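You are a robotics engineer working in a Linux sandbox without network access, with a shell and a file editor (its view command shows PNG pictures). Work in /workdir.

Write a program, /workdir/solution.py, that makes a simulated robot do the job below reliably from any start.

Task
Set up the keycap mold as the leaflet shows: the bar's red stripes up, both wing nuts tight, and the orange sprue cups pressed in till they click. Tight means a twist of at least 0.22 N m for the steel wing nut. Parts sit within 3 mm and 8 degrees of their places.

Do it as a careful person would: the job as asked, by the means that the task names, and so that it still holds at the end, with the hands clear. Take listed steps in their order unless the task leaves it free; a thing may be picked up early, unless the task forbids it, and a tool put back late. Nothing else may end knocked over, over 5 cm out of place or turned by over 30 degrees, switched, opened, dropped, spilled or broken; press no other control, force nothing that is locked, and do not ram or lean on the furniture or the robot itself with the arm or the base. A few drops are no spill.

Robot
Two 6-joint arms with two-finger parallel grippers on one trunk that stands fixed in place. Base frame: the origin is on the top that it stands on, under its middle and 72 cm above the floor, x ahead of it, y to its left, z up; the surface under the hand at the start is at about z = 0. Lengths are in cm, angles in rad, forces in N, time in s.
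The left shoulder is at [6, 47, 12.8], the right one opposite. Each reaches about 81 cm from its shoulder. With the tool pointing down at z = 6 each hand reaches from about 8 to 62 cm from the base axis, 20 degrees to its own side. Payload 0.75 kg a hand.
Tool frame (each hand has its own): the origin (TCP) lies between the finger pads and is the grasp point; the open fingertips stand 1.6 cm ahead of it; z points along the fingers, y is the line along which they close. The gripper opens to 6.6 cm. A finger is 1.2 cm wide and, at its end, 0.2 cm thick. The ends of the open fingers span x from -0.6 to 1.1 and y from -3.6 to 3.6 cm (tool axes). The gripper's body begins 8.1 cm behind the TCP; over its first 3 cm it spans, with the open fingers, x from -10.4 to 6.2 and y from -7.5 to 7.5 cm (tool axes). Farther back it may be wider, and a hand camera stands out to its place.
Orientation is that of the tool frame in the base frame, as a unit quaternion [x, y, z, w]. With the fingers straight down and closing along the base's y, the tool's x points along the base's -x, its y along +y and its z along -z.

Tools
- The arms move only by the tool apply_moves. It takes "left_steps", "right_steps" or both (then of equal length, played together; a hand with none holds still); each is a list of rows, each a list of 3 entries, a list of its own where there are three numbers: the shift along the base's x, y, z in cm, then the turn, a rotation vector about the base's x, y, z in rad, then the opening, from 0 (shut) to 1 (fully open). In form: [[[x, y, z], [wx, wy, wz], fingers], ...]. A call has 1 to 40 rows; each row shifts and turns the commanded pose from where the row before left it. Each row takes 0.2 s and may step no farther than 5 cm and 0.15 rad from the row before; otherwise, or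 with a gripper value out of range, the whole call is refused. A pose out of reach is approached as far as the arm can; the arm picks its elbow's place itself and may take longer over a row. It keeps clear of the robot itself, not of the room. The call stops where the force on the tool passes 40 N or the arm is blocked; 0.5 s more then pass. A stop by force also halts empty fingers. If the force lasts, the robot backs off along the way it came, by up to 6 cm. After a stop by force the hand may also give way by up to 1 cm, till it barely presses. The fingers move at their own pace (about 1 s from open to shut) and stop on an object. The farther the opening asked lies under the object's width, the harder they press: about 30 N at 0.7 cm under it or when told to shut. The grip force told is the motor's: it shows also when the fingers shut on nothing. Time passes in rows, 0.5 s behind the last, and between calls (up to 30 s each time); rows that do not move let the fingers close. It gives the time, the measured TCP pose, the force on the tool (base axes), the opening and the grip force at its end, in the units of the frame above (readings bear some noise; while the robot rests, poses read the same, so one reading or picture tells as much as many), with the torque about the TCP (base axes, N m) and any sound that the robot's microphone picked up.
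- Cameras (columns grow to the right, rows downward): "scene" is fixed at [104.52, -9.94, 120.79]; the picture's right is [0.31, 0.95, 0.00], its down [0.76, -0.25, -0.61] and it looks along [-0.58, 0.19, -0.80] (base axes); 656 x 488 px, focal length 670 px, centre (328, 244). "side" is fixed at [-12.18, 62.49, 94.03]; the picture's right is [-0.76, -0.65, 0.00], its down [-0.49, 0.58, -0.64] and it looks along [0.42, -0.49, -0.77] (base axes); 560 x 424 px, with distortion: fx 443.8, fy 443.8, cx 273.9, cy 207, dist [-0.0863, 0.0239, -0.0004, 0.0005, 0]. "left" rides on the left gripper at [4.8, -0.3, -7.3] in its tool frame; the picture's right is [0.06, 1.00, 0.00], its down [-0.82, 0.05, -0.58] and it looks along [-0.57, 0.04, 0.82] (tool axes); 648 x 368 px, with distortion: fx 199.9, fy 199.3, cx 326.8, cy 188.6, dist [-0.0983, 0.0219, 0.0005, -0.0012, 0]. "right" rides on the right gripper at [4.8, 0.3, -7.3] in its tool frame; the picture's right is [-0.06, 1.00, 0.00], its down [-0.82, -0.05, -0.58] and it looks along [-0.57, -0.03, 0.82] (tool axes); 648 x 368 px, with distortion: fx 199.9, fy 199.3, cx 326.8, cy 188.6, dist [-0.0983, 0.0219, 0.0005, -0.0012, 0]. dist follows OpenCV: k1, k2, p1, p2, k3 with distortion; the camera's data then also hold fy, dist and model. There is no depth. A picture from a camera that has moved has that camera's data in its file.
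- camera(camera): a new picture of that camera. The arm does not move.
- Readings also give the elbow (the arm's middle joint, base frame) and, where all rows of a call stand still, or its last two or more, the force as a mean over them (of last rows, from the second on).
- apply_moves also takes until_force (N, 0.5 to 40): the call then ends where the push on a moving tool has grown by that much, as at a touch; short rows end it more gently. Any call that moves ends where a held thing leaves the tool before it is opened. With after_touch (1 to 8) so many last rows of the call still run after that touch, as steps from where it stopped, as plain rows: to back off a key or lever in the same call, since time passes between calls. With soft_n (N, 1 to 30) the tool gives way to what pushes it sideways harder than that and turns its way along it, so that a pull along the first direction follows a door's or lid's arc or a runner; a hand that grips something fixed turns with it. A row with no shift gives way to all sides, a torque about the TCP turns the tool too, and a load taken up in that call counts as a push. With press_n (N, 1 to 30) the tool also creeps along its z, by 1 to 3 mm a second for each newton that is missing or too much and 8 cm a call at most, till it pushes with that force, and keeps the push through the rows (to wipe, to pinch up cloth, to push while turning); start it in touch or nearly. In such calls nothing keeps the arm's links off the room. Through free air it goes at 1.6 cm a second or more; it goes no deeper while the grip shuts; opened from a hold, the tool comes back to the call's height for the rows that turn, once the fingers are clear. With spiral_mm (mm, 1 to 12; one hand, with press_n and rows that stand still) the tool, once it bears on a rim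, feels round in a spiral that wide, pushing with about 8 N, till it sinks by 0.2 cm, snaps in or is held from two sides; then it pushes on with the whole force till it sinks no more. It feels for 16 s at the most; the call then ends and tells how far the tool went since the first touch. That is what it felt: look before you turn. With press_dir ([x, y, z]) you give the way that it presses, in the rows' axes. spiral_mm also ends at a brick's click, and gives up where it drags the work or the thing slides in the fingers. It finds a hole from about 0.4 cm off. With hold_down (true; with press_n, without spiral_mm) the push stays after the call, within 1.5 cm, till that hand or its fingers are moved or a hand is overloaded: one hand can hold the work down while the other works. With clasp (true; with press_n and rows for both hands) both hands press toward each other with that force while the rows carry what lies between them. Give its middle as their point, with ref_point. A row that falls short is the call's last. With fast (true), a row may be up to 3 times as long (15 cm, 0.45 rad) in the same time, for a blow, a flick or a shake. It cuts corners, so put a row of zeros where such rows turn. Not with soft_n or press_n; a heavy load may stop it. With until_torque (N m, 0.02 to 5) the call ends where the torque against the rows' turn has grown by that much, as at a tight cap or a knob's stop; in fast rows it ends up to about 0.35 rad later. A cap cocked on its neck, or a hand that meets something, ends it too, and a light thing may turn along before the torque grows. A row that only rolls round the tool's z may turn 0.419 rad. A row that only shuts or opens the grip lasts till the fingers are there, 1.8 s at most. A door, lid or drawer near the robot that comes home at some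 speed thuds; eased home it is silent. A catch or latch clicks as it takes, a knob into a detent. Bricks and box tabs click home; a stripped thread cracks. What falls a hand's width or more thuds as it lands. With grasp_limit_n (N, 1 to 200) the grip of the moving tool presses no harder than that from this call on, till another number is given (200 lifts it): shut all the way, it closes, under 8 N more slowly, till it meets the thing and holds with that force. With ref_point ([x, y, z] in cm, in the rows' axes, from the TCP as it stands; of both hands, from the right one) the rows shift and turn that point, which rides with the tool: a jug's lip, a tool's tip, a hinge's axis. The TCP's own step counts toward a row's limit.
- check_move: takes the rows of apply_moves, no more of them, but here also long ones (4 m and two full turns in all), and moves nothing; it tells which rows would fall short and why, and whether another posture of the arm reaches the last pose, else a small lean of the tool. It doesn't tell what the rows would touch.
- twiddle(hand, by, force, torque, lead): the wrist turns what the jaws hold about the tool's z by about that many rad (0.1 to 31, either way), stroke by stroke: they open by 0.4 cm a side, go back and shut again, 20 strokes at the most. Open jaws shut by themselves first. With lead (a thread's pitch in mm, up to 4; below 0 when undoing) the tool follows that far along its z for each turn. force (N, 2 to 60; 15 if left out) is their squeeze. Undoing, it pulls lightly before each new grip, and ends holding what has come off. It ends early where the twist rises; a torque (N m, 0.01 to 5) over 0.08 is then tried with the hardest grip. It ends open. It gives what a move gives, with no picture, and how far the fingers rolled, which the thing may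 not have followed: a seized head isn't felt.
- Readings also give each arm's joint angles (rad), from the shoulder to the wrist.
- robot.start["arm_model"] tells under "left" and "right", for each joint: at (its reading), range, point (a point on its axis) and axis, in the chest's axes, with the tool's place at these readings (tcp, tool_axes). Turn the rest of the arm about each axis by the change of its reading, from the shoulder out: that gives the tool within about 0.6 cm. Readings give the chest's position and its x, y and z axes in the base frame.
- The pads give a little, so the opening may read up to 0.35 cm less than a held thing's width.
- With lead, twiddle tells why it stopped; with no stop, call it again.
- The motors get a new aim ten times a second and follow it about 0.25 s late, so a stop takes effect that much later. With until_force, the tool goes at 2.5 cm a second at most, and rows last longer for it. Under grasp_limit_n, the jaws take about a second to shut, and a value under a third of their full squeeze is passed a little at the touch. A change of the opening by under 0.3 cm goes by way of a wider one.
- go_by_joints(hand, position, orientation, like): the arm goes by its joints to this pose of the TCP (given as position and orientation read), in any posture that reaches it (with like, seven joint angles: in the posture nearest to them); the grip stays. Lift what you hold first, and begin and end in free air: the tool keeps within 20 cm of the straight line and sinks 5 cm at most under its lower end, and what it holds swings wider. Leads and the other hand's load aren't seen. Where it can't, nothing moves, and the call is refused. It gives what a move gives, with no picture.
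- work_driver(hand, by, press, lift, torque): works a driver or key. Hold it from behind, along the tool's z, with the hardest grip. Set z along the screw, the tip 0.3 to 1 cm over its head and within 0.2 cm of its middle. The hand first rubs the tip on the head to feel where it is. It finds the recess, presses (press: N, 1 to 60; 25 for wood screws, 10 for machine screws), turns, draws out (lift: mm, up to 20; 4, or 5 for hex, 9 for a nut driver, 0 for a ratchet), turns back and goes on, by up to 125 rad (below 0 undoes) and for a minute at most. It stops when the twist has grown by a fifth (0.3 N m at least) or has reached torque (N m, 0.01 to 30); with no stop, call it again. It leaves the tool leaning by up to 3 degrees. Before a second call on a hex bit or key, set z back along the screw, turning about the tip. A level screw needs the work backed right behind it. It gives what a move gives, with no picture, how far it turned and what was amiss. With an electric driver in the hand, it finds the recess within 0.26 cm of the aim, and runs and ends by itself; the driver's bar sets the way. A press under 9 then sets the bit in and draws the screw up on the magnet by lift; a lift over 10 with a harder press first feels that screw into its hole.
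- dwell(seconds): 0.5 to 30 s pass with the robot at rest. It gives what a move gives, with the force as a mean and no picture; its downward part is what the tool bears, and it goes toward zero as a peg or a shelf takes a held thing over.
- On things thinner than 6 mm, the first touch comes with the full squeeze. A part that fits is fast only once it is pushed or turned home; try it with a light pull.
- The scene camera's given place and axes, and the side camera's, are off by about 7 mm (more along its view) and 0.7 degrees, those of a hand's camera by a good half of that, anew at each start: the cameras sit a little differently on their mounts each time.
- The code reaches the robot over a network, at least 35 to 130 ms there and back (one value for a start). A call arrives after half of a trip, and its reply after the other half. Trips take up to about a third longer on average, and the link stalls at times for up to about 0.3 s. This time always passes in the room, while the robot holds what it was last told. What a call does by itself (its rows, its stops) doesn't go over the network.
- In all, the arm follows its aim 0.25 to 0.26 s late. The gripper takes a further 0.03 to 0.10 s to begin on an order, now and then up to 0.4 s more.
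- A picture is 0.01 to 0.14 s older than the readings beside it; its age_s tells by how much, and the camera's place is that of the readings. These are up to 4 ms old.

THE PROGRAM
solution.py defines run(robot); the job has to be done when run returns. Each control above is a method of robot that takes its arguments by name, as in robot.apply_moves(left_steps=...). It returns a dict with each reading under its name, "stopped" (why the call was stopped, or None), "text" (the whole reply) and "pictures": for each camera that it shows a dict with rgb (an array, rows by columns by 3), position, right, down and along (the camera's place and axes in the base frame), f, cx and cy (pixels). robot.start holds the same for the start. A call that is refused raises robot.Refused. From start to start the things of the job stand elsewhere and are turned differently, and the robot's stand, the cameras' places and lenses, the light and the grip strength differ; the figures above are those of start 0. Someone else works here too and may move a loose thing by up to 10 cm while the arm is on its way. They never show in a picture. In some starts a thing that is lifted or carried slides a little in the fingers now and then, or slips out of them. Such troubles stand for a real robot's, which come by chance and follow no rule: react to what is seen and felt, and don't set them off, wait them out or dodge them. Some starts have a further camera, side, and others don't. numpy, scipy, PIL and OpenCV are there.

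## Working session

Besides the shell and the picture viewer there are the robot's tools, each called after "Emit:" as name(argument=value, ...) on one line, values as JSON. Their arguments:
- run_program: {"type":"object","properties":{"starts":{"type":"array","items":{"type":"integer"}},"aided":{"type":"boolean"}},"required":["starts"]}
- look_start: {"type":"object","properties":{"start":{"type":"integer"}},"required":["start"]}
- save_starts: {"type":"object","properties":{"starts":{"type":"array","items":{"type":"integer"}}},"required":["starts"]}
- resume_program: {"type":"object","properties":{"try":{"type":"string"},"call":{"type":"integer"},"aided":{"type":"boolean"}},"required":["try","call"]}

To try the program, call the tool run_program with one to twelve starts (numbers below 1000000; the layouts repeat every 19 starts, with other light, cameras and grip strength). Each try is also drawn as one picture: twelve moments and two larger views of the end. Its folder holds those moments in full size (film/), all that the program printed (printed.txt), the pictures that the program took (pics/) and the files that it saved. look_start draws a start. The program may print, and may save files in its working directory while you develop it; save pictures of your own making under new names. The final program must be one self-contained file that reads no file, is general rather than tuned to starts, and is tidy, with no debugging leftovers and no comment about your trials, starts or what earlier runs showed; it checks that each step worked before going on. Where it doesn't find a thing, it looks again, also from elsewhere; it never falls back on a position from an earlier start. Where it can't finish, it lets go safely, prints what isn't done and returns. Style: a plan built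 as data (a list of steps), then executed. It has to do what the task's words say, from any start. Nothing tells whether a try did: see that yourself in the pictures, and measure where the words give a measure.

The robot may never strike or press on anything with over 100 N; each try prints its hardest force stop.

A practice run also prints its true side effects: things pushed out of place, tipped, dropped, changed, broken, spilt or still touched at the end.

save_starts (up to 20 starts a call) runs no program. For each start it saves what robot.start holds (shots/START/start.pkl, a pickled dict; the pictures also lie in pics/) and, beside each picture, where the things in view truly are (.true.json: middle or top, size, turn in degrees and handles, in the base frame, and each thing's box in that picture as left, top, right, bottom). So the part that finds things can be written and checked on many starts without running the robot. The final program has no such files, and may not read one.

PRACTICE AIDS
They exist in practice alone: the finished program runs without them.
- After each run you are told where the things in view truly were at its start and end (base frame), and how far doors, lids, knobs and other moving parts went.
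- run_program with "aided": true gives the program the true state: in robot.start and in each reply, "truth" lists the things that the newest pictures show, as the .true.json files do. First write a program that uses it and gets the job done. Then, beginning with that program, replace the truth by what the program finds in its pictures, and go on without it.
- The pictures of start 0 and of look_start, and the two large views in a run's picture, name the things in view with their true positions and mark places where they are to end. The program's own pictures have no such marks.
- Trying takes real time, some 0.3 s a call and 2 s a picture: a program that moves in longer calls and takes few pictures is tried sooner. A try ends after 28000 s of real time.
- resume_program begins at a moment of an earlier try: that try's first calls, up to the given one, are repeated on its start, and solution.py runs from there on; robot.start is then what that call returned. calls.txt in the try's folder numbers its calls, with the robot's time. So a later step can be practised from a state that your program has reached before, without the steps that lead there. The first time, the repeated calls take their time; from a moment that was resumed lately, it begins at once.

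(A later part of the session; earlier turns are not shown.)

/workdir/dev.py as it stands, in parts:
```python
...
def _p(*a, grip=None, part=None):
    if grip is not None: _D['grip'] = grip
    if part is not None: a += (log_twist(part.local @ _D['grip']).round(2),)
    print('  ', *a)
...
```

```bash
cd /workdir; cat src/d_world.py src/e_find.py
```

```text
# ---------------------------------------------------------------- what the robot believes

class Body:
    """A rigid thing. Its pose is kept relative to its parent; six filter states are its error."""

    def __init__(self, world, name, shape=None):
        self.world, self.name, self.shape = world, name, shape
        self.states = world.add_states()
        self.parent = self.local = None

    @property
    def known(self):
        return self.local is not None

    @property
    def pose(self):
        return self.parent.pose @ self.local if self.parent else self.local

    def put(self, parent, local, spread):
        self.parent, self.local = parent, local
        self.world.fade(self.states, 0, spread)

    def loosen(self, spread):
        self.world.fade(self.states, 1, spread)

    def jacobian(self):
        """The body's twist in the room for a change of the filter's states."""
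        result = self.parent.jacobian() if self.parent else np.zeros((6, len(self.world.covariance)))
        result[:, self.states] += adjoint(self.pose)
        return result

    def correct(self, change):
        if self.known:
            self.local = self.local @ exp_twist(change[self.states])


class Chain:
    """An arm's kinematics. Its true joints are the read ones plus a fixed and a wandering error."""
    JOINTS = [0, 1, 3, 4, 5, 6]
    FIXED_ERROR = np.array([0.015, 0.018, 0.018, 0.04, 0.035, 0.06])
    WANDER = np.array([0.002, 0.003, 0.003, 0.004, 0.004, 0.004])

    def __init__(self, world, name, start):
        model = start["arm_model"][name]
        chest = frame(start["chest position"], np.array(start["chest axes"]).T)
        self.world, self.name, self.shape = world, name, Fingers()
        self.zero, self.limits = np.array(model["at"])[self.JOINTS], np.array(model["range"])[self.JOINTS]
        self.points = transform(chest, model["point"])[self.JOINTS]
        axes = np.array(model["axis"])[self.JOINTS] @ chest[:3, :3].T
        self.axes = axes / norm(axes, axis=1, keepdims=True)
        self.tool = chest @ frame(model["tcp"], np.array(model["tool_axes"]).T)
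        self.read, self.fixed, self.wander = self.zero.copy(), np.zeros(6), np.zeros(6)
        self.fixed_states, self.wander_states = world.add_states(), world.add_states()
        world.fade(self.fixed_states, 0, self.FIXED_ERROR)
        world.fade(self.wander_states, 0, self.WANDER)

    @property
    def error(self):
        return self.fixed + self.wander

    @property
    def joints(self):
        return self.read + self.error

    @property
    def pose(self):
        return self.forward(self.joints)[0]

    def forward(self, joints):
        """The tool's pose, and each joint's twist."""
        pose, points, axes = np.eye(4), [], []
        for point, axis, angle in zip(self.points, self.axes, joints - self.zero):
            points.append(transform(pose, point))
            axes.append(pose[:3, :3] @ axis)
            hinge = frame(turn=axis * angle)
            hinge[:3, 3] = point - hinge[:3, :3] @ point
            pose = pose @ hinge
        return pose @ self.tool, np.c_[np.cross(points, axes), axes].T

    def inverse(self, goal, joints, free=slice(None), tilt_weight=20.0):
        """The joints near the given ones that bring the tool closest to a pose."""
        joints, weight = np.array(joints, float), np.array([1, 1, 1, tilt_weight, tilt_weight, 20])
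        for _ in range(40):
            pose, twists = self.forward(joints)
            tip = transform(pose, (0, 0, Fingers.TIP))
            miss = np.r_[transform(goal, (0, 0, Fingers.TIP)) - tip, turn_of(goal @ inv(pose))]
            slope = (adjoint(frame(-tip)) @ twists)[:, free] * weight[:, None]
            step = np.linalg.solve(slope.T @ slope + 0.1 * np.eye(slope.shape[1]), slope.T @ (miss * weight))
            joints[free] += step / max(1, abs(step).max() / 0.4)
            if abs(step).max() < 1e-5:
                break
        return joints

    def take_reading(self, pose, roughly):
        read = self.inverse(pose, roughly)
        travel = norm(read - self.read)
        keep = np.exp(-0.4 * travel - min(0.04, 4 * travel))
        self.read, self.wander = read, keep * self.wander
        self.world.fade(self.wander_states, keep, self.WANDER * np.sqrt(1 - keep ** 2))

    def jacobian(self):
        result = np.zeros((6, len(self.world.covariance)))
        result[:, self.fixed_states] = result[:, self.wander_states] = self.forward(self.joints)[1]
        return result

    def correct(self, change):
        self.fixed, self.wander = self.fixed + change[self.fixed_states], self.wander + change[self.wander_states]


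def crossed(eye, points, middle, half):
    """Which of the lines from the eye to the points pass through a box."""
    ways = points - eye + 1e-9
    a, b = (np.subtract(middle, half) - eye) / ways, (np.add(middle, half) - eye) / ways
    return np.minimum(a, b).max(1).clip(0, None) < np.maximum(a, b).min(1).clip(None, 1)


class World:
    """The Kalman filter over all bodies and arms."""
    MODEL_ERROR = np.array([0.012, 0.012, 0.025, 0.003, 0.002, 0.001])

    def __init__(self):
        self.covariance = np.zeros((0, 0))
        self.members, self.things = [], []

    def add_states(self):
        self.covariance = np.pad(self.covariance, (0, 6))
        return slice(len(self.covariance) - 6, len(self.covariance))

    def add_thing(self, name, shape):
        thing = Body(self, name, shape)
        self.members.append(thing)
        self.things.append(thing)
        return thing

    def fade(self, states, keep, spread):
        self.covariance[states] *= keep
        self.covariance[:, states] *= keep
        self.covariance[states, states] += np.diag(np.square(spread))

    def hidden(self, eye, points, but=None):
        """Which points the known things hide from the eye."""
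        result = np.zeros(len(points), bool)
        for thing in self.things:
            if thing.known and thing is not but:
                back = inv(thing.pose)
                own_eye, own_points = transform(back, eye), transform(back, points)
                for middle, half in thing.shape.solids:
                    result |= crossed(own_eye, own_points, middle, np.add(half, 0.12))
        return result

    def distance(self, points, but=None):
        """How near some points come to the known things."""
        return min(norm(np.maximum(abs(transform(inv(thing.pose), points) - middle) - half, 0), axis=1).min()
                   for thing in self.things if thing.known and thing is not but for middle, half in thing.shape.solids)

    def _slope(self, body, camera):
        return adjoint(inv(body.pose)) @ (body.jacobian() - camera.jacobian())

    def fit(self, view, body):
        """Fits a body's edges in a view, without believing the result yet."""
        slope = self._slope(body, view.camera)
        covariance = slope @ self.covariance @ slope.T + np.diag(self.MODEL_ERROR ** 2)
        return Fit(view, inv(view.camera.pose) @ body.pose, covariance, lambda pose: view.edges(body, pose))

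    def believe(self, view, body, fit):
        slope, weight = self._slope(body, view.camera), inv(fit.covariance)
        gain = self.covariance @ slope.T @ weight
        wanted = slope @ gain @ log_twist(inv(fit.guess) @ fit.pose)
        change = gain @ log_twist(inv(fit.guess) @ fit.pose)
        for _ in range(3):
            for member in self.members:
                member.correct(change)
            change = gain @ (wanted - log_twist(inv(view.camera.pose @ fit.guess) @ body.pose))
        self.covariance -= gain @ (fit.covariance - inv(weight + fit.information)) @ gain.T
        self.covariance = (self.covariance + self.covariance.T) / 2

    def observe(self, view, body, support=None, shift=None):
        """True if the body is seen where it should be or shifted a little, False if not, None if out of sight."""
        fit, support = self.fit(view, body), support or body.shape.seen
        if shift and fit.count >= 16 and not fit.good(body.shape.found):
            covariance = self.covariance.copy()
            body.loosen(shift)
            shifted = self.fit(view, body)
            if shifted.count >= 30 and shifted.good(max(support + 0.1, fit.good(0) * fit.support + 0.12)):
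                fit = shifted
            else:
                self.covariance = covariance
        if fit.good(support):
            self.believe(view, body, fit)
        return fit.good(support) if fit.count >= 16 else None


class View(Picture):
    """A picture together with the camera that took it."""

    def __init__(self, data, camera):
        super().__init__(data)
        self.camera = camera

    def finger_mask(self):
        mask = np.zeros(self.size[::-1], np.uint8)
        if self.camera.parent:
            for side, border in ((1, self.size[0]), (-1, 0)):
                corners = self.camera.parent.shape.corners(3.2, 7) * (1, side, 1)
                line = self.project(transform(inv(self.camera.local), corners))
                rest = [(line[-1, 0], self.size[1]), (border, self.size[1]), (border, line[0, 1])]
                cv2.fillPoly(mask, [np.vstack([line, rest]).round().astype(np.int32)], 1)
        return cv2.dilate(mask, np.ones((5, 5), np.uint8)) > 0

    def shows(self, points):
        """Which points, given in the camera's frame, lie in the picture and beside the fingers."""
        pixels = self.project(points)
        at = np.clip(pixels + 0.5, 0, self.size - 1).astype(int)
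        return self.inside(pixels) & (points[..., 2] > 2) & ~self.finger_mask()[at[..., 1], at[..., 0]]

    def edges(self, body, pose):
        """The colours and edges that a body shows when it has this pose in the camera's frame."""
        eye = inv(pose)[:3, 3]
        outline = list(body.shape.outline(eye))
        names = np.array([name for name, edges in outline for _ in edges])
        edges = np.vstack([edges for _, edges in outline])
        if body is self.camera.parent:
            return names, edges
        points, place = edges[:, :3], self.camera.pose @ pose
        seen = self.shows(transform(pose, points))
        seen &= ~body.world.hidden(transform(place, eye), transform(place, points), but=body)
        for middle, half in body.shape.solids:
            within = (abs(points - middle) < np.add(half, 0.15)).all(1)
            seen &= within | ~crossed(eye, points, middle, half)
        return names[seen], edges[seen]


# ---------------------------------------------------------------- finding things

class TopView:
    """A view redrawn as a map of the level plane at some height."""
    SCALE, CORNER, CELLS = 5, np.array([4.0, -56.0]), (280, 560)
    HUES = {"pink": (345, 22, 0.14), "red": (2, 14, 0.3), "teal": (166, 20, 0.3), "yellow": (50, 14, 0.3),
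            "orange": (21, 13, 0.5)}  # hue, its leeway, least saturation

    def __init__(self, view, height):
        self.places = np.stack(np.indices(self.CELLS), -1) / self.SCALE + self.CORNER
        points = transform(inv(view.camera.pose), np.dstack([self.places, np.full(self.CELLS, height)]))
        above = view.camera.pose[2, 3] - height
        self.valid = view.shows(points) & (norm(points, axis=2) < 1.9 * above)
        rgb = cv2.remap(view.rgb, view.project(points).astype(np.float32), None, cv2.INTER_LINEAR)
        self.hue, self.saturation, _ = cv2.split(cv2.cvtColor(cv2.blur(rgb, (3, 3)), cv2.COLOR_RGB2HSV))
        self.light = rgb.mean(2)
        filled = np.where(self.valid, self.light, 120).clip(1, 255).astype(np.uint8)
        self.contrast = self.light / cv2.medianBlur(filled, 15) - 1

    def mask(self, colour):
        if colour == "white":
            return self.valid & (self.light > 165) & (self.saturation < 0.2)
        if colour == "steel":
            return self.valid & (abs(self.contrast) > 0.22) & (self.saturation < 0.3)
        if colour == "board":
            return self.valid & (abs(self.contrast) < 0.2) & (self.saturation < 0.16) & (abs(self.light - 112) < 55)
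        hue, leeway, saturation = self.HUES[colour]
        return (self.valid & (abs(wrap(self.hue - hue, 360)) < leeway) & (self.saturation > saturation)
                & (self.light > 40))

    def bare(self, place, radius):
        """The share of a disc in which only the board shows."""
        near = norm(self.places - place, axis=2) < radius
        return self.mask("board")[near].sum() / max(near.sum(), 1)

    def blobs(self, colour, least, most, bridge=0.6):
        """Middle and heading of the patches of a colour whose area lies between least and most."""
        kernel = cv2.getStructuringElement(cv2.MORPH_ELLIPSE, (int(bridge * self.SCALE) | 1,) * 2)
        mask = cv2.morphologyEx(self.mask(colour).astype(np.uint8), cv2.MORPH_CLOSE, kernel)
        count, labels, stats, _ = cv2.connectedComponentsWithStats(mask)
        for label in range(1, count):
            if least < stats[label, cv2.CC_STAT_AREA] / self.SCALE ** 2 < most:
                places = np.argwhere(labels == label) / self.SCALE + self.CORNER
                long_way = np.linalg.eigh(np.cov(places.T))[1][:, 1]
                yield places.mean(0), np.arctan2(long_way[1], long_way[0])


def level(place, z, yaw):
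    return frame((place[0], place[1], z), (0, 0, yaw))


def base_guesses(view):
    """Bases that would explain two differently coloured tags."""
    top = TopView(view, BOARD_TOP + PLATE)
    tags = [(colour, place) for colour in LENGTHS for place, _ in top.blobs(colour, 0.8, 8, bridge=0)]
    for shape in map(Base, itertools.permutations(LENGTHS)):
        for (first, a), (second, b) in itertools.permutations(tags, 2):
            span = shape.stations[second] - shape.stations[first]
            if abs(norm(b - a) - span) < 0.2 * span:
                pose = level(a, BOARD_TOP, np.arctan2(b[1] - a[1], b[0] - a[0]))
                yield shape, pose @ frame((-shape.stations[first], -Base.TAGS, 0))


def part_guesses(view, part):
    """Poses of a loose part that would explain a patch of its colour where nothing else is known."""
    shape = part.shape
    if isinstance(shape, Bar):
        for place, yaw in TopView(view, BOARD_TOP + 1.6).blobs("red", 15, 90, bridge=3):
            yield level(place, BOARD_TOP + 0.8, yaw), (2, 0.4, 0.4, 0.01, 0.02, 0.04)
        return
    top, area = TopView(view, BOARD_TOP + 0.7 * shape.height), shape.length * shape.width
    for place, yaw in top.blobs(shape.colour, (0.08 if isinstance(shape, Nut) else 0.45) * area, 2.6 * area):
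        pose = level(place, BOARD_TOP, yaw)
        if not part.world.hidden(view.camera.pose[:3, 3], transform(pose, [(0, 0, 0.7 * shape.height)]), part)[0]:
            if clearance(part.world, [place], but=part)[0] > 0.8 and top.bare(place, 4) > 0.25:
                for turn in np.arange(0, shape.period - 0.1, np.pi / 4):
                    yield pose @ frame(turn=(0, 0, turn)), (0.6, 0.6, 0.02, 0.004, 0.004, 0.25)


def clearance(world, places, but=None, above=-np.inf):
    """How far places on the board are from the known things that reach above some height."""
    result = np.full(len(places), 99.0)
    for thing in world.things:
        if thing.known and thing is not but:
            pose = thing.pose
            for middle, half in thing.shape.solids:
                centre = transform(pose, middle)
                if centre[2] + abs(pose[2, :3]) @ half > above:
                    own = (np.array(places)[:, :2] - centre[:2]) @ pose[:2, :3]
                    result = np.minimum(result, norm(np.maximum(abs(own) - half, 0), axis=1))
    return result


def find_base(view, base):
    """Looks for the base anywhere in a view; what is seated in it moves along."""
    old_shape, old_pose, fits, spread = base.shape, base.local, [], (1.0, 1.0, 0.01, 0.001, 0.001, 0.08)
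    for shape, pose in base_guesses(view):
        if old_shape is None or shape.stations == old_shape.stations:
            base.shape = shape
            base.put(None, pose, spread)
            fit = base.world.fit(view, base)
            if fit.good(0.88) and fit.count > (100 if old_shape else 240):
                fits.append((fit, shape, pose))
    base.shape, base.local = old_shape, old_pose
    if fits:
        fit, base.shape, base.local = max(fits, key=lambda entry: entry[0].support - 0.01 * entry[0].surprise)
        base.world.believe(view, base, fit)
    return bool(fits)


def convincing(view, shape, fit):
    """Whether nearly all of a part shows; a nut must also show its dark hole."""
    whole = sum(len(edges) for _, edges in shape.outline(inv(fit.pose)[:3, 3]))
    if isinstance(shape, Nut):
        hole, *hub = view.light_at(transform(fit.pose, [(x, 0, Nut.entry) for x in (0, -0.55, 0.55)]))
        if hole > 0.55 * min(hub):
            return False
    return fit.good(shape.found) and fit.count > 0.75 * whole


def find_part(view, part):
    fits = []
    for pose, spread in part_guesses(view, part):
        part.put(None, pose, spread)
        fit = part.world.fit(view, part)
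        if convincing(view, part.shape, fit):
            fits.append((fit, pose, spread))
    part.local = None
    if fits:
        fit, pose, spread = max(fits, key=lambda entry: entry[0].support)
        part.put(None, pose, spread)
        part.world.believe(view, part, fit)
    return part.known
```

```bash
cd /workdir; cat src/f_arm.py dev.py; cat tro.sh; cat n10.py; cat rep.py; cat ed.py; cat vw.py
```

```text
# ---------------------------------------------------------------- moving an arm

DOWN = frame(turn=(0, np.pi, 0))
FULL_GAP = 6.6


def reported_pose(reply, name):
    return frame(reply[name + "_position"], Rotation.from_quat(reply[name + "_orientation"]).as_rotvec())


def tip_of(tool):
    return transform(tool, (0, 0, Fingers.TIP))


class Arm(Chain):
    """Drives an arm. Its joints sag, and stay put till their aims lead them by a dead band; the aims allow for both."""
    FINE = [1, 3, 4, 5]  # shoulder and wrist: small moves leave waist and elbow held by their friction
    LEAST_STEP = np.array([0.0015, 0.003, 0.002, 0.001, 0.001, 0.003])

    def __init__(self, robot, world, name):
        super().__init__(world, name, robot.start)
        self.robot, self.heard = robot, []
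        self.wrist_way = np.sign(self.axes[5] @ self.tool[:3, 2])
        self.note(robot.start)
        mount = inv(self.pose) @ Picture(robot.start["pictures"][name]).given_pose
        self.camera = Body(world, name + " camera")
        self.camera.put(self, mount, (0.3, 0.3, 0.45, 0.005, 0.005, 0.005))
        world.members += [self, self.camera]
        self.forget_aim()
        self.gap, self.side = self.shape.gap, np.sign(self.points[1, 1])

    def slack(self, joints):
        """Each joint's sag and dead band in a posture."""
        pose, twists = self.forward(joints)
        lever = (adjoint(frame(-transform(pose, (0, 0, -12)))) @ twists)[2]
        return (1e-3 * np.array([0, 0.61 * lever[1] - 0.3 * lever[2], 0.3 * lever[2], 0, 0, 0]),
                1e-3 * np.array([4.5, 1.3 + 0.24 * abs(lever[1]), 5.7, 2.5, 2.3, 5.5]))

    def posture(self, goal):
        """Elbow-up joints for a pose and how much room they leave, which is below zero out of reach."""
        way, start = goal[:2, 3] - self.points[1, :2], self.tool[:2, 3] - self.points[1, :2]
        seed = self.zero.copy()
        seed[0] += wrap(np.arctan2(way[1], way[0]) - np.arctan2(start[1], start[0])) * self.axes[0, 2]
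        pose, twists = self.forward(seed)
        seed[5] += wrap(yaw_of(goal) - yaw_of(pose)) * twists[5, 5]
        joints = wrap(self.inverse(goal, seed))
        if norm(self.forward(joints)[0] - goal) > 0.02:
            return joints, -1.0
        return joints, min(joints[2] - 0.7, *(joints - self.limits[:, 0] - 0.1), *(self.limits[:, 1] - joints - 0.1))

    def path(self, goals, stride):
        """Joints along straight lines through some poses, slowing toward the end."""
        result, joints = [], self.joints
        for goal in goals:
            begin, end = self.forward(joints)[0], self.posture(goal)[0]
            length = max(norm(goal[:3, 3] - begin[:3, 3]), 20 * abs(end - joints).max(),
                         28 * norm(turn_of(goal @ inv(begin))), 1e-6)
            left = [0.0]
            while left[-1] < length:
                left.append(left[-1] + (min(stride, 0.25 + left[-1]) if goal is goals[-1] else stride))
            for share in 1 - np.array(left[-2::-1]) / left[-1]:
                between = joints + share * (end - joints)
                pose = self.forward(between)[0]
                pose[:3, 3] = begin[:3, 3] + share * (goal[:3, 3] - begin[:3, 3])
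                result.append(self.inverse(pose, between))
            joints = end
        return result

    def move(self, *goals, stride=3.5, gap=None, touching=False):
        self.follow(self.path(goals, stride), gap, touching)

    def nudge(self, goal, gap=None, touching=False, stride=0.3):
        """A short, slow and exact move of the fingertips."""
        begin = self.joints
        end = self.inverse(goal, begin, self.FINE, tilt_weight=0.0)
        count = max(2, int(np.ceil(abs((end - begin) * (50, 50, 30, 20, 20, 5)).max() / stride)))
        self.follow(np.linspace(begin, end, count + 1)[1:], gap, touching)

    def stir(self, goal, radius):
        """Presses toward a goal while the fingertips spiral out and in again."""
        shares = np.linspace(0, 1, 32)
        offsets = radius * np.sin(np.pi * shares) * np.exp(8j * np.pi * shares)
        self.follow([self.inverse(frame((offset.real, offset.imag, 0)) @ goal, self.joints, self.FINE, tilt_weight=0.0)
                     for offset in offsets], touching=True)

    def set_gap(self, gap):
        """Eases off any push, then opens or shuts the fingers; gives the gap that they reach."""
        rows = self.rows_to(self.read + self.slack(self.read)[0])
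        self.gap = float(np.clip(gap, 0, FULL_GAP))
        self.send(rows + [[[0, 0, 0], [0, 0, 0], self.gap / FULL_GAP]])
        return self.shape.gap

    def roll(self, by, step=0.41, **options):
        """Turns the last joint alone, about the tool's z; gives how far it went."""
        before, count = self.wrist, int(abs(by) / step) + 1
        turn = self.forward(self.aim)[1][3:, 5] * self.wrist_way * by / count
        self.aim[5] += self.wrist_way * by
        self.send([[[0, 0, 0], turn.tolist(), self.gap / FULL_GAP]] * count, **options)
        return self.wrist - before

    @property
    def wrist(self):
        return self.wrist_way * self.read[5]

    @property
    def push(self):
        return self.reply[self.name + "_contact_force"][2]

    @property
    def twist(self):
        return self.reply[self.name + "_moment"][2]

    def follow(self, path, gap=None, touching=False, **options):
        """Goes through true joint angles; unless touching, learns from the result where the robot's aims are."""
        self.gap = self.gap if gap is None else float(np.clip(gap, 0, FULL_GAP))
        rows, resting, way = [], self.read, np.zeros(6)
        for joints in np.array(path) - self.error:
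            moving = abs(joints - resting) > np.where((joints - resting) * way > 0, 0, self.LEAST_STEP)
            way = np.where(moving, np.sign(joints - resting), way)
            resting = np.where(moving, joints, resting)
            sag, band = self.slack(resting)
            rows += self.rows_to(resting + sag + way * band)
        for first in range(0, len(rows), 40):
            self.send(rows[first:first + 40], **options)
        if not touching:
            miss = self.read - resting
            self.aim += miss * np.where(self.sure & (abs(miss) < 0.012), 0.3, 0.8)
            self.sure |= way != 0

    def rows_to(self, aim):
        begin, end = self.forward(self.aim)[0], self.forward(aim)[0]
        shift, turn = end[:3, 3] - begin[:3, 3], turn_of(end @ inv(begin))
        count = int(max(norm(shift) / 4.9, norm(turn) / 0.148)) + 1
        self.aim = aim
        return [[(shift / count).tolist(), (turn / count).tolist(), self.gap / FULL_GAP]] * count

    def send(self, rows, **options):
        try:
            self.note(self.robot.apply_moves(**{self.name + "_steps": rows}, **options))
        except self.robot.Refused as refusal:
            self.forget_aim()
            raise Trouble(f"the {self.name} arm refused a move: {refusal}") from refusal
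        if self.reply["stopped"]:
            self.forget_aim()
            if not options:
                raise Trouble(self.reply["stopped"])

    def forget_aim(self):
        self.aim, self.sure = self.read + self.slack(self.read)[0], np.zeros(6, bool)

    def note(self, reply):
        self.reply, self.shape.gap = reply, reply[self.name + "_grip_width"]
        self.heard += re.findall(r"\w+", str(reply.get("heard") or ""))
        self.take_reading(reported_pose(reply, self.name), np.array(reply[self.name + "_joint angles"])[self.JOINTS])

    def look(self):
        return View(self.robot.camera(camera=self.name)["pictures"][self.name], self.camera)




# ======== development harness ========
import pickle as _pk, time as _tm, os as _os, traceback as _tb
np.set_printoptions(precision=3, suppress=True, linewidth=200)
_LOG = []; _FOL = []; _D = {'n': 0}
class _Robot:
    def __init__(s, r): s._r = r; s.start = r.start; s.Refused = r.Refused
    def __getattr__(s, n):
        def call(**k):
            r = getattr(s._r, n)(**k); _D['n'] += 1
            _LOG.append((n, k, {a: b for a, b in r.items() if a != 'pictures'}))
            if r.get('t'): _D['t'] = r['t']
            if r.get('truth'): _D['truth'] = r['truth']
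            extra = {a: b for a, b in r.items() if b and not a.startswith(('left', 'right', 'chest', 'stopped ')) and a not in ('t', 'text', 'truth', 'pictures', 'taken')}
            if extra: print('   >>', _D['n'], n, extra)
            return r
        return call
def _overlay(v, bodies, k=2):
    im = cv2.resize(np.clip(v.rgb, 0, 255).astype('uint8'), None, fx=k, fy=k, interpolation=cv2.INTER_CUBIC)
    for b in bodies:
        if not b.known: continue
        T = inv(v.camera.pose) @ b.pose
        col = (0, 255, 0) if getattr(v, 'seen', {}).get(b) else (255, 0, 255)
        for p in v.project(transform(T, v.edges(b, T)[1][:, :3])): cv2.circle(im, tuple((((p + .5) * k - .5) * 16).round().astype(int)), 12, col, -1, cv2.LINE_AA, 4)
    return im
_fit = World.fit
def _fit2(s, view, body):
    f = _fit(s, view, body); view.__dict__.setdefault('fits', {})[body.name] = f.count >= 16 and '%d%s' % (f.support * 100, ('' if f.surprise < 3.5 else '/%.0f' % f.surprise) + ('' if f.good(body.shape.seen) else '!'))
    return f
World.fit = _fit2
_look = Job.look
def _short(n): return n[6:] if 'clamp' in n else ''.join(w[:2] for w in n.split() if w not in ('for', 'the'))
def _look2(s, arm, *a, **k):
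    v = _look(s, arm, *a, **k); _D['job'] = s
    cv2.imwrite('ov_%03d.jpg' % _D['n'], _overlay(v, s.world.things)[:600, :, ::-1], [1, 88])
    print('   [%d t%.0f] look' % (_D['n'], _D.get('t', 0)), arm.name[0], ' '.join('%s:%s' % (_short(n), f) for n, f in v.__dict__.get('fits', {}).items() if f))
    return v
Job.look = _look2
_follow = Arm.follow
def _follow2(s, path, gap=None, touching=False, **k):
    b = s.read.copy(); want = np.array(path) - s.error; a0 = s.aim.copy()
    _follow(s, path, gap, touching, **k)
    _FOL.append(dict(h=s.name, n=_D['n'], before=b, want=want, got=s.read.copy(), aim0=a0, touching=touching))
Arm.follow = _follow2
import sys as _sys, types as _ty
_m = _sys.modules['sol'] = _ty.ModuleType('sol')
for _n, _c in list(globals().items()):
    if isinstance(_c, type) and _c.__module__ == Trouble.__module__ and _c is not Trouble and not _n.startswith('_'): _c.__module__ = 'sol'; setattr(_m, _n, _c)
class _P(_pk.Pickler):
    def persistent_id(s, o): return 'robot' if isinstance(o, _Robot) else None
def _load(path, robot):
    u = _pk.Unpickler(open(path, 'rb')); u.persistent_load = lambda k: robot
    return u.load()
def _truth(word):
    return [(t['centre'], t['yaw'], t['tilt']) for t in _D.get('truth', []) if word in t['name']]
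def _p(*a, grip=None, part=None):
    if grip is not None: _D['grip'] = grip
    if part is not None: a += (log_twist(part.local @ _D['grip']).round(2),)
    print('  ', *a)
_execute = Job.execute
def _execute2(s, step):
    print('== STEP', step[0], 'call', _D['n'])
    r = _execute(s, step)
    _P(open('job_%03d.pkl' % _D['n'], 'wb')).dump(s)
    return r
Job.execute = _execute2
_run = run
def run(robot):
    t = _tm.time(); _pk.dump(robot.start, open('start.pkl', 'wb'))
    try: _run(_Robot(robot))
    except Exception: print(_tb.format_exc())
    _pk.dump((_LOG, _FOL), open('dev.pkl', 'wb'))
    print(' ' * globals().get('_PAD', 3000) + 'real %.0f' % (_tm.time() - t))
for d in runs/$1_start*; do echo "## $d: $(grep -h 'Trying to\|Not done\|is set up\|LOST\|heard\|Error\|Trouble:' $d/printed.txt | sed 's/; the commanded pose.*//; s/Trying to [^:]*: //; s/   >> //; s/ apply_moves {.heard.://; s/<run_path>.//' | cut -c1-170 | uniq -c | sed 's/^ *1 //; s/^ *//' | tr '\n' '|')"; done
from rep import *; from vw import *
import sys
np.set_printoptions(precision=2,suppress=True,linewidth=200)
def resume(src,run,upto=9999):
    m=module(src); m._p=lambda *a,**k:0; m._D={'n':0}
    f=[f for f in sorted(glob.glob(run+'/job*')) if int(f[-7:-4])<=upto][-1]; n=int(f[-7:-4])
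    r=Replay(run)
    for i in range(n):
        if r.log[i][0]=='camera': next(r.files)
    r.n=n
    u=pickle.Unpickler(open(f,'rb')); u.persistent_load=lambda k:r
    return m,r,u.load()
if __name__=='__main__':
    m,r,j=resume('old/s014.py','runs/014_start12',425); from sol import *
    fp=m.find_part; ims=[]
    def fp2(v,p):
        t=TopView(v,.9+1.54); print(r.n,v.camera.name,[(b,round(t.bare(b,4),2)) for b,_ in t.blobs('orange',.5,40)],t.mask('orange').sum()/25)
        for pose,spread in part_guesses(v,p):
            p.put(None,pose,spread); f=p.world.fit(v,p); print('   ',pose[:2,3],f.support,f.count,f.surprise)
        p.local=None
        if 'right' in v.camera.name: ims.append(np.clip(v.rgb,0,255).astype('uint8')[:260])
        if len(ims)==4: sheet(ims,2,'v/a.png'); sys.exit()
        return fp(v,p)
    m.find_part=fp2
    j.execute(('x',j.mount,j.cups[1]))
"""Replays a run offline with given source; hook(job, arm, n) is called before each look."""
import pickle, json, glob, cv2, numpy as np, types, sys, io, contextlib
class End(Exception): pass
class Replay:
    Refused=RuntimeError
    def __init__(s, run):
        s.log=pickle.load(open(run+'/dev.pkl','rb'))[0]; s.n=0
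        s.files=iter([f for f in sorted(glob.glob(run+'/pics/*.png'),key=lambda f:int(f.split('/')[-1].split('_')[0])) if '/000_' not in f])
        import os
        s.start=pickle.load(open(run+'/start.pkl' if os.path.exists(run+'/start.pkl') else 'shots/%s/start.pkl'%run.split('start')[-1],'rb'))
    def __getattr__(s,name):
        if name.startswith('__'): raise AttributeError(name)
        def call(**k):
            if s.n>=len(s.log): raise End()
            n,kk,r=s.log[s.n]; s.n+=1
            if n!=name: raise End('diverged at %d'%s.n)
            r=dict(r)
            if n=='camera':
                f=next(s.files); d=json.load(open(f[:-3]+'json')); d['rgb']=cv2.imread(f)[:,:,::-1]; r['pictures']={k['camera']:d}; s.file=f
            return r
        return call
def module(path,name='sol'):
    m=sys.modules[name]=types.ModuleType(name); m._truth=lambda w:0
    exec(compile(open(path).read(),path,'exec'),m.__dict__); return m
def picture(f):
    d=json.load(open(f[:-3]+'json')); d['rgb']=cv2.imread(f)[:,:,::-1]; return d
if __name__=='__main__':
    m=module(sys.argv[1])
    for run in sys.argv[2:]:
        r=Replay(run); out={}
        look=m.Arm.look
        def l2(s):
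            v=look(s); rb=[a.robot for a in s.world.members if hasattr(a,'robot')]
            for a in s.world.members:
                if hasattr(a,'robot'): a.robot=None
            out[r.n]=(r.file,pickle.dumps((s.world,s)))
            for a in s.world.members:
                if hasattr(a,'robot'): a.robot=r
            return v
        m.Arm.look=l2
        try:
            with contextlib.redirect_stdout(io.StringIO()): m.run(r)
        except Exception as e: print(run,repr(e),r.n)
        m.Arm.look=look
        pickle.dump(out,open(run+'/looks.pkl','wb'))
def sub(p,*pairs):
    s=open(p).read()
    for a,b in pairs:
        assert s.count(a)==1,(p,a,s.count(a)); s=s.replace(a,b)
    open(p,'w').write(s)
def cut(p,a,b,new):
    s=open(p).read(); i=s.index(a); j=s.index(b,i) if b else len(s)
    open(p,'w').write(s[:i]+new+s[j:])
import cv2,numpy as np,pickle
def sheet(ims,cols,out,labels=None):
    ims=[np.ascontiguousarray(i) for i in ims]
    H=max(i.shape[0] for i in ims);W=max(i.shape[1] for i in ims)
    ims=[cv2.copyMakeBorder(i,0,H-i.shape[0],0,W-i.shape[1],cv2.BORDER_CONSTANT) for i in ims]
    if labels:
        for i,l in zip(ims,labels):
            cv2.putText(i,str(l),(4,16),0,0.55,(0,0,0),3);cv2.putText(i,str(l),(4,16),0,0.55,(255,255,0),1)
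    while len(ims)%cols: ims.append(ims[0]*0)
    cv2.imwrite(out,np.vstack([np.hstack(ims[i*cols:i*cols+cols]) for i in range(len(ims)//cols)])[:,:,::-1])
def zoom(im,x0,y0,x1,y1,k): return cv2.resize(im[y0:y1,x0:x1],None,fx=k,fy=k,interpolation=cv2.INTER_CUBIC)
```

```bash
cd /workdir; cat > mk.sh <<'E'
if [ "$1" = final ]; then
  cat src/[a-g]_*.py | grep -v '^ *_p(' > solution.py
else
  cat src/[a-g]_*.py dev.py $@ > solution.py
fi
python3 -m py_compile solution.py
E
sh mk.sh final; grep -n '_p(\|_truth\|_D\b' solution.py; awk 'length>120' solution.py | wc -l; wc solution.py; cat src/[a-g]_*.py > old/s015.py; python3 -m pyflakes solution.py 2>&1 | head
```

```text
7
 1383  7788 65388 solution.py
python3.13: No module named pyflakes
```

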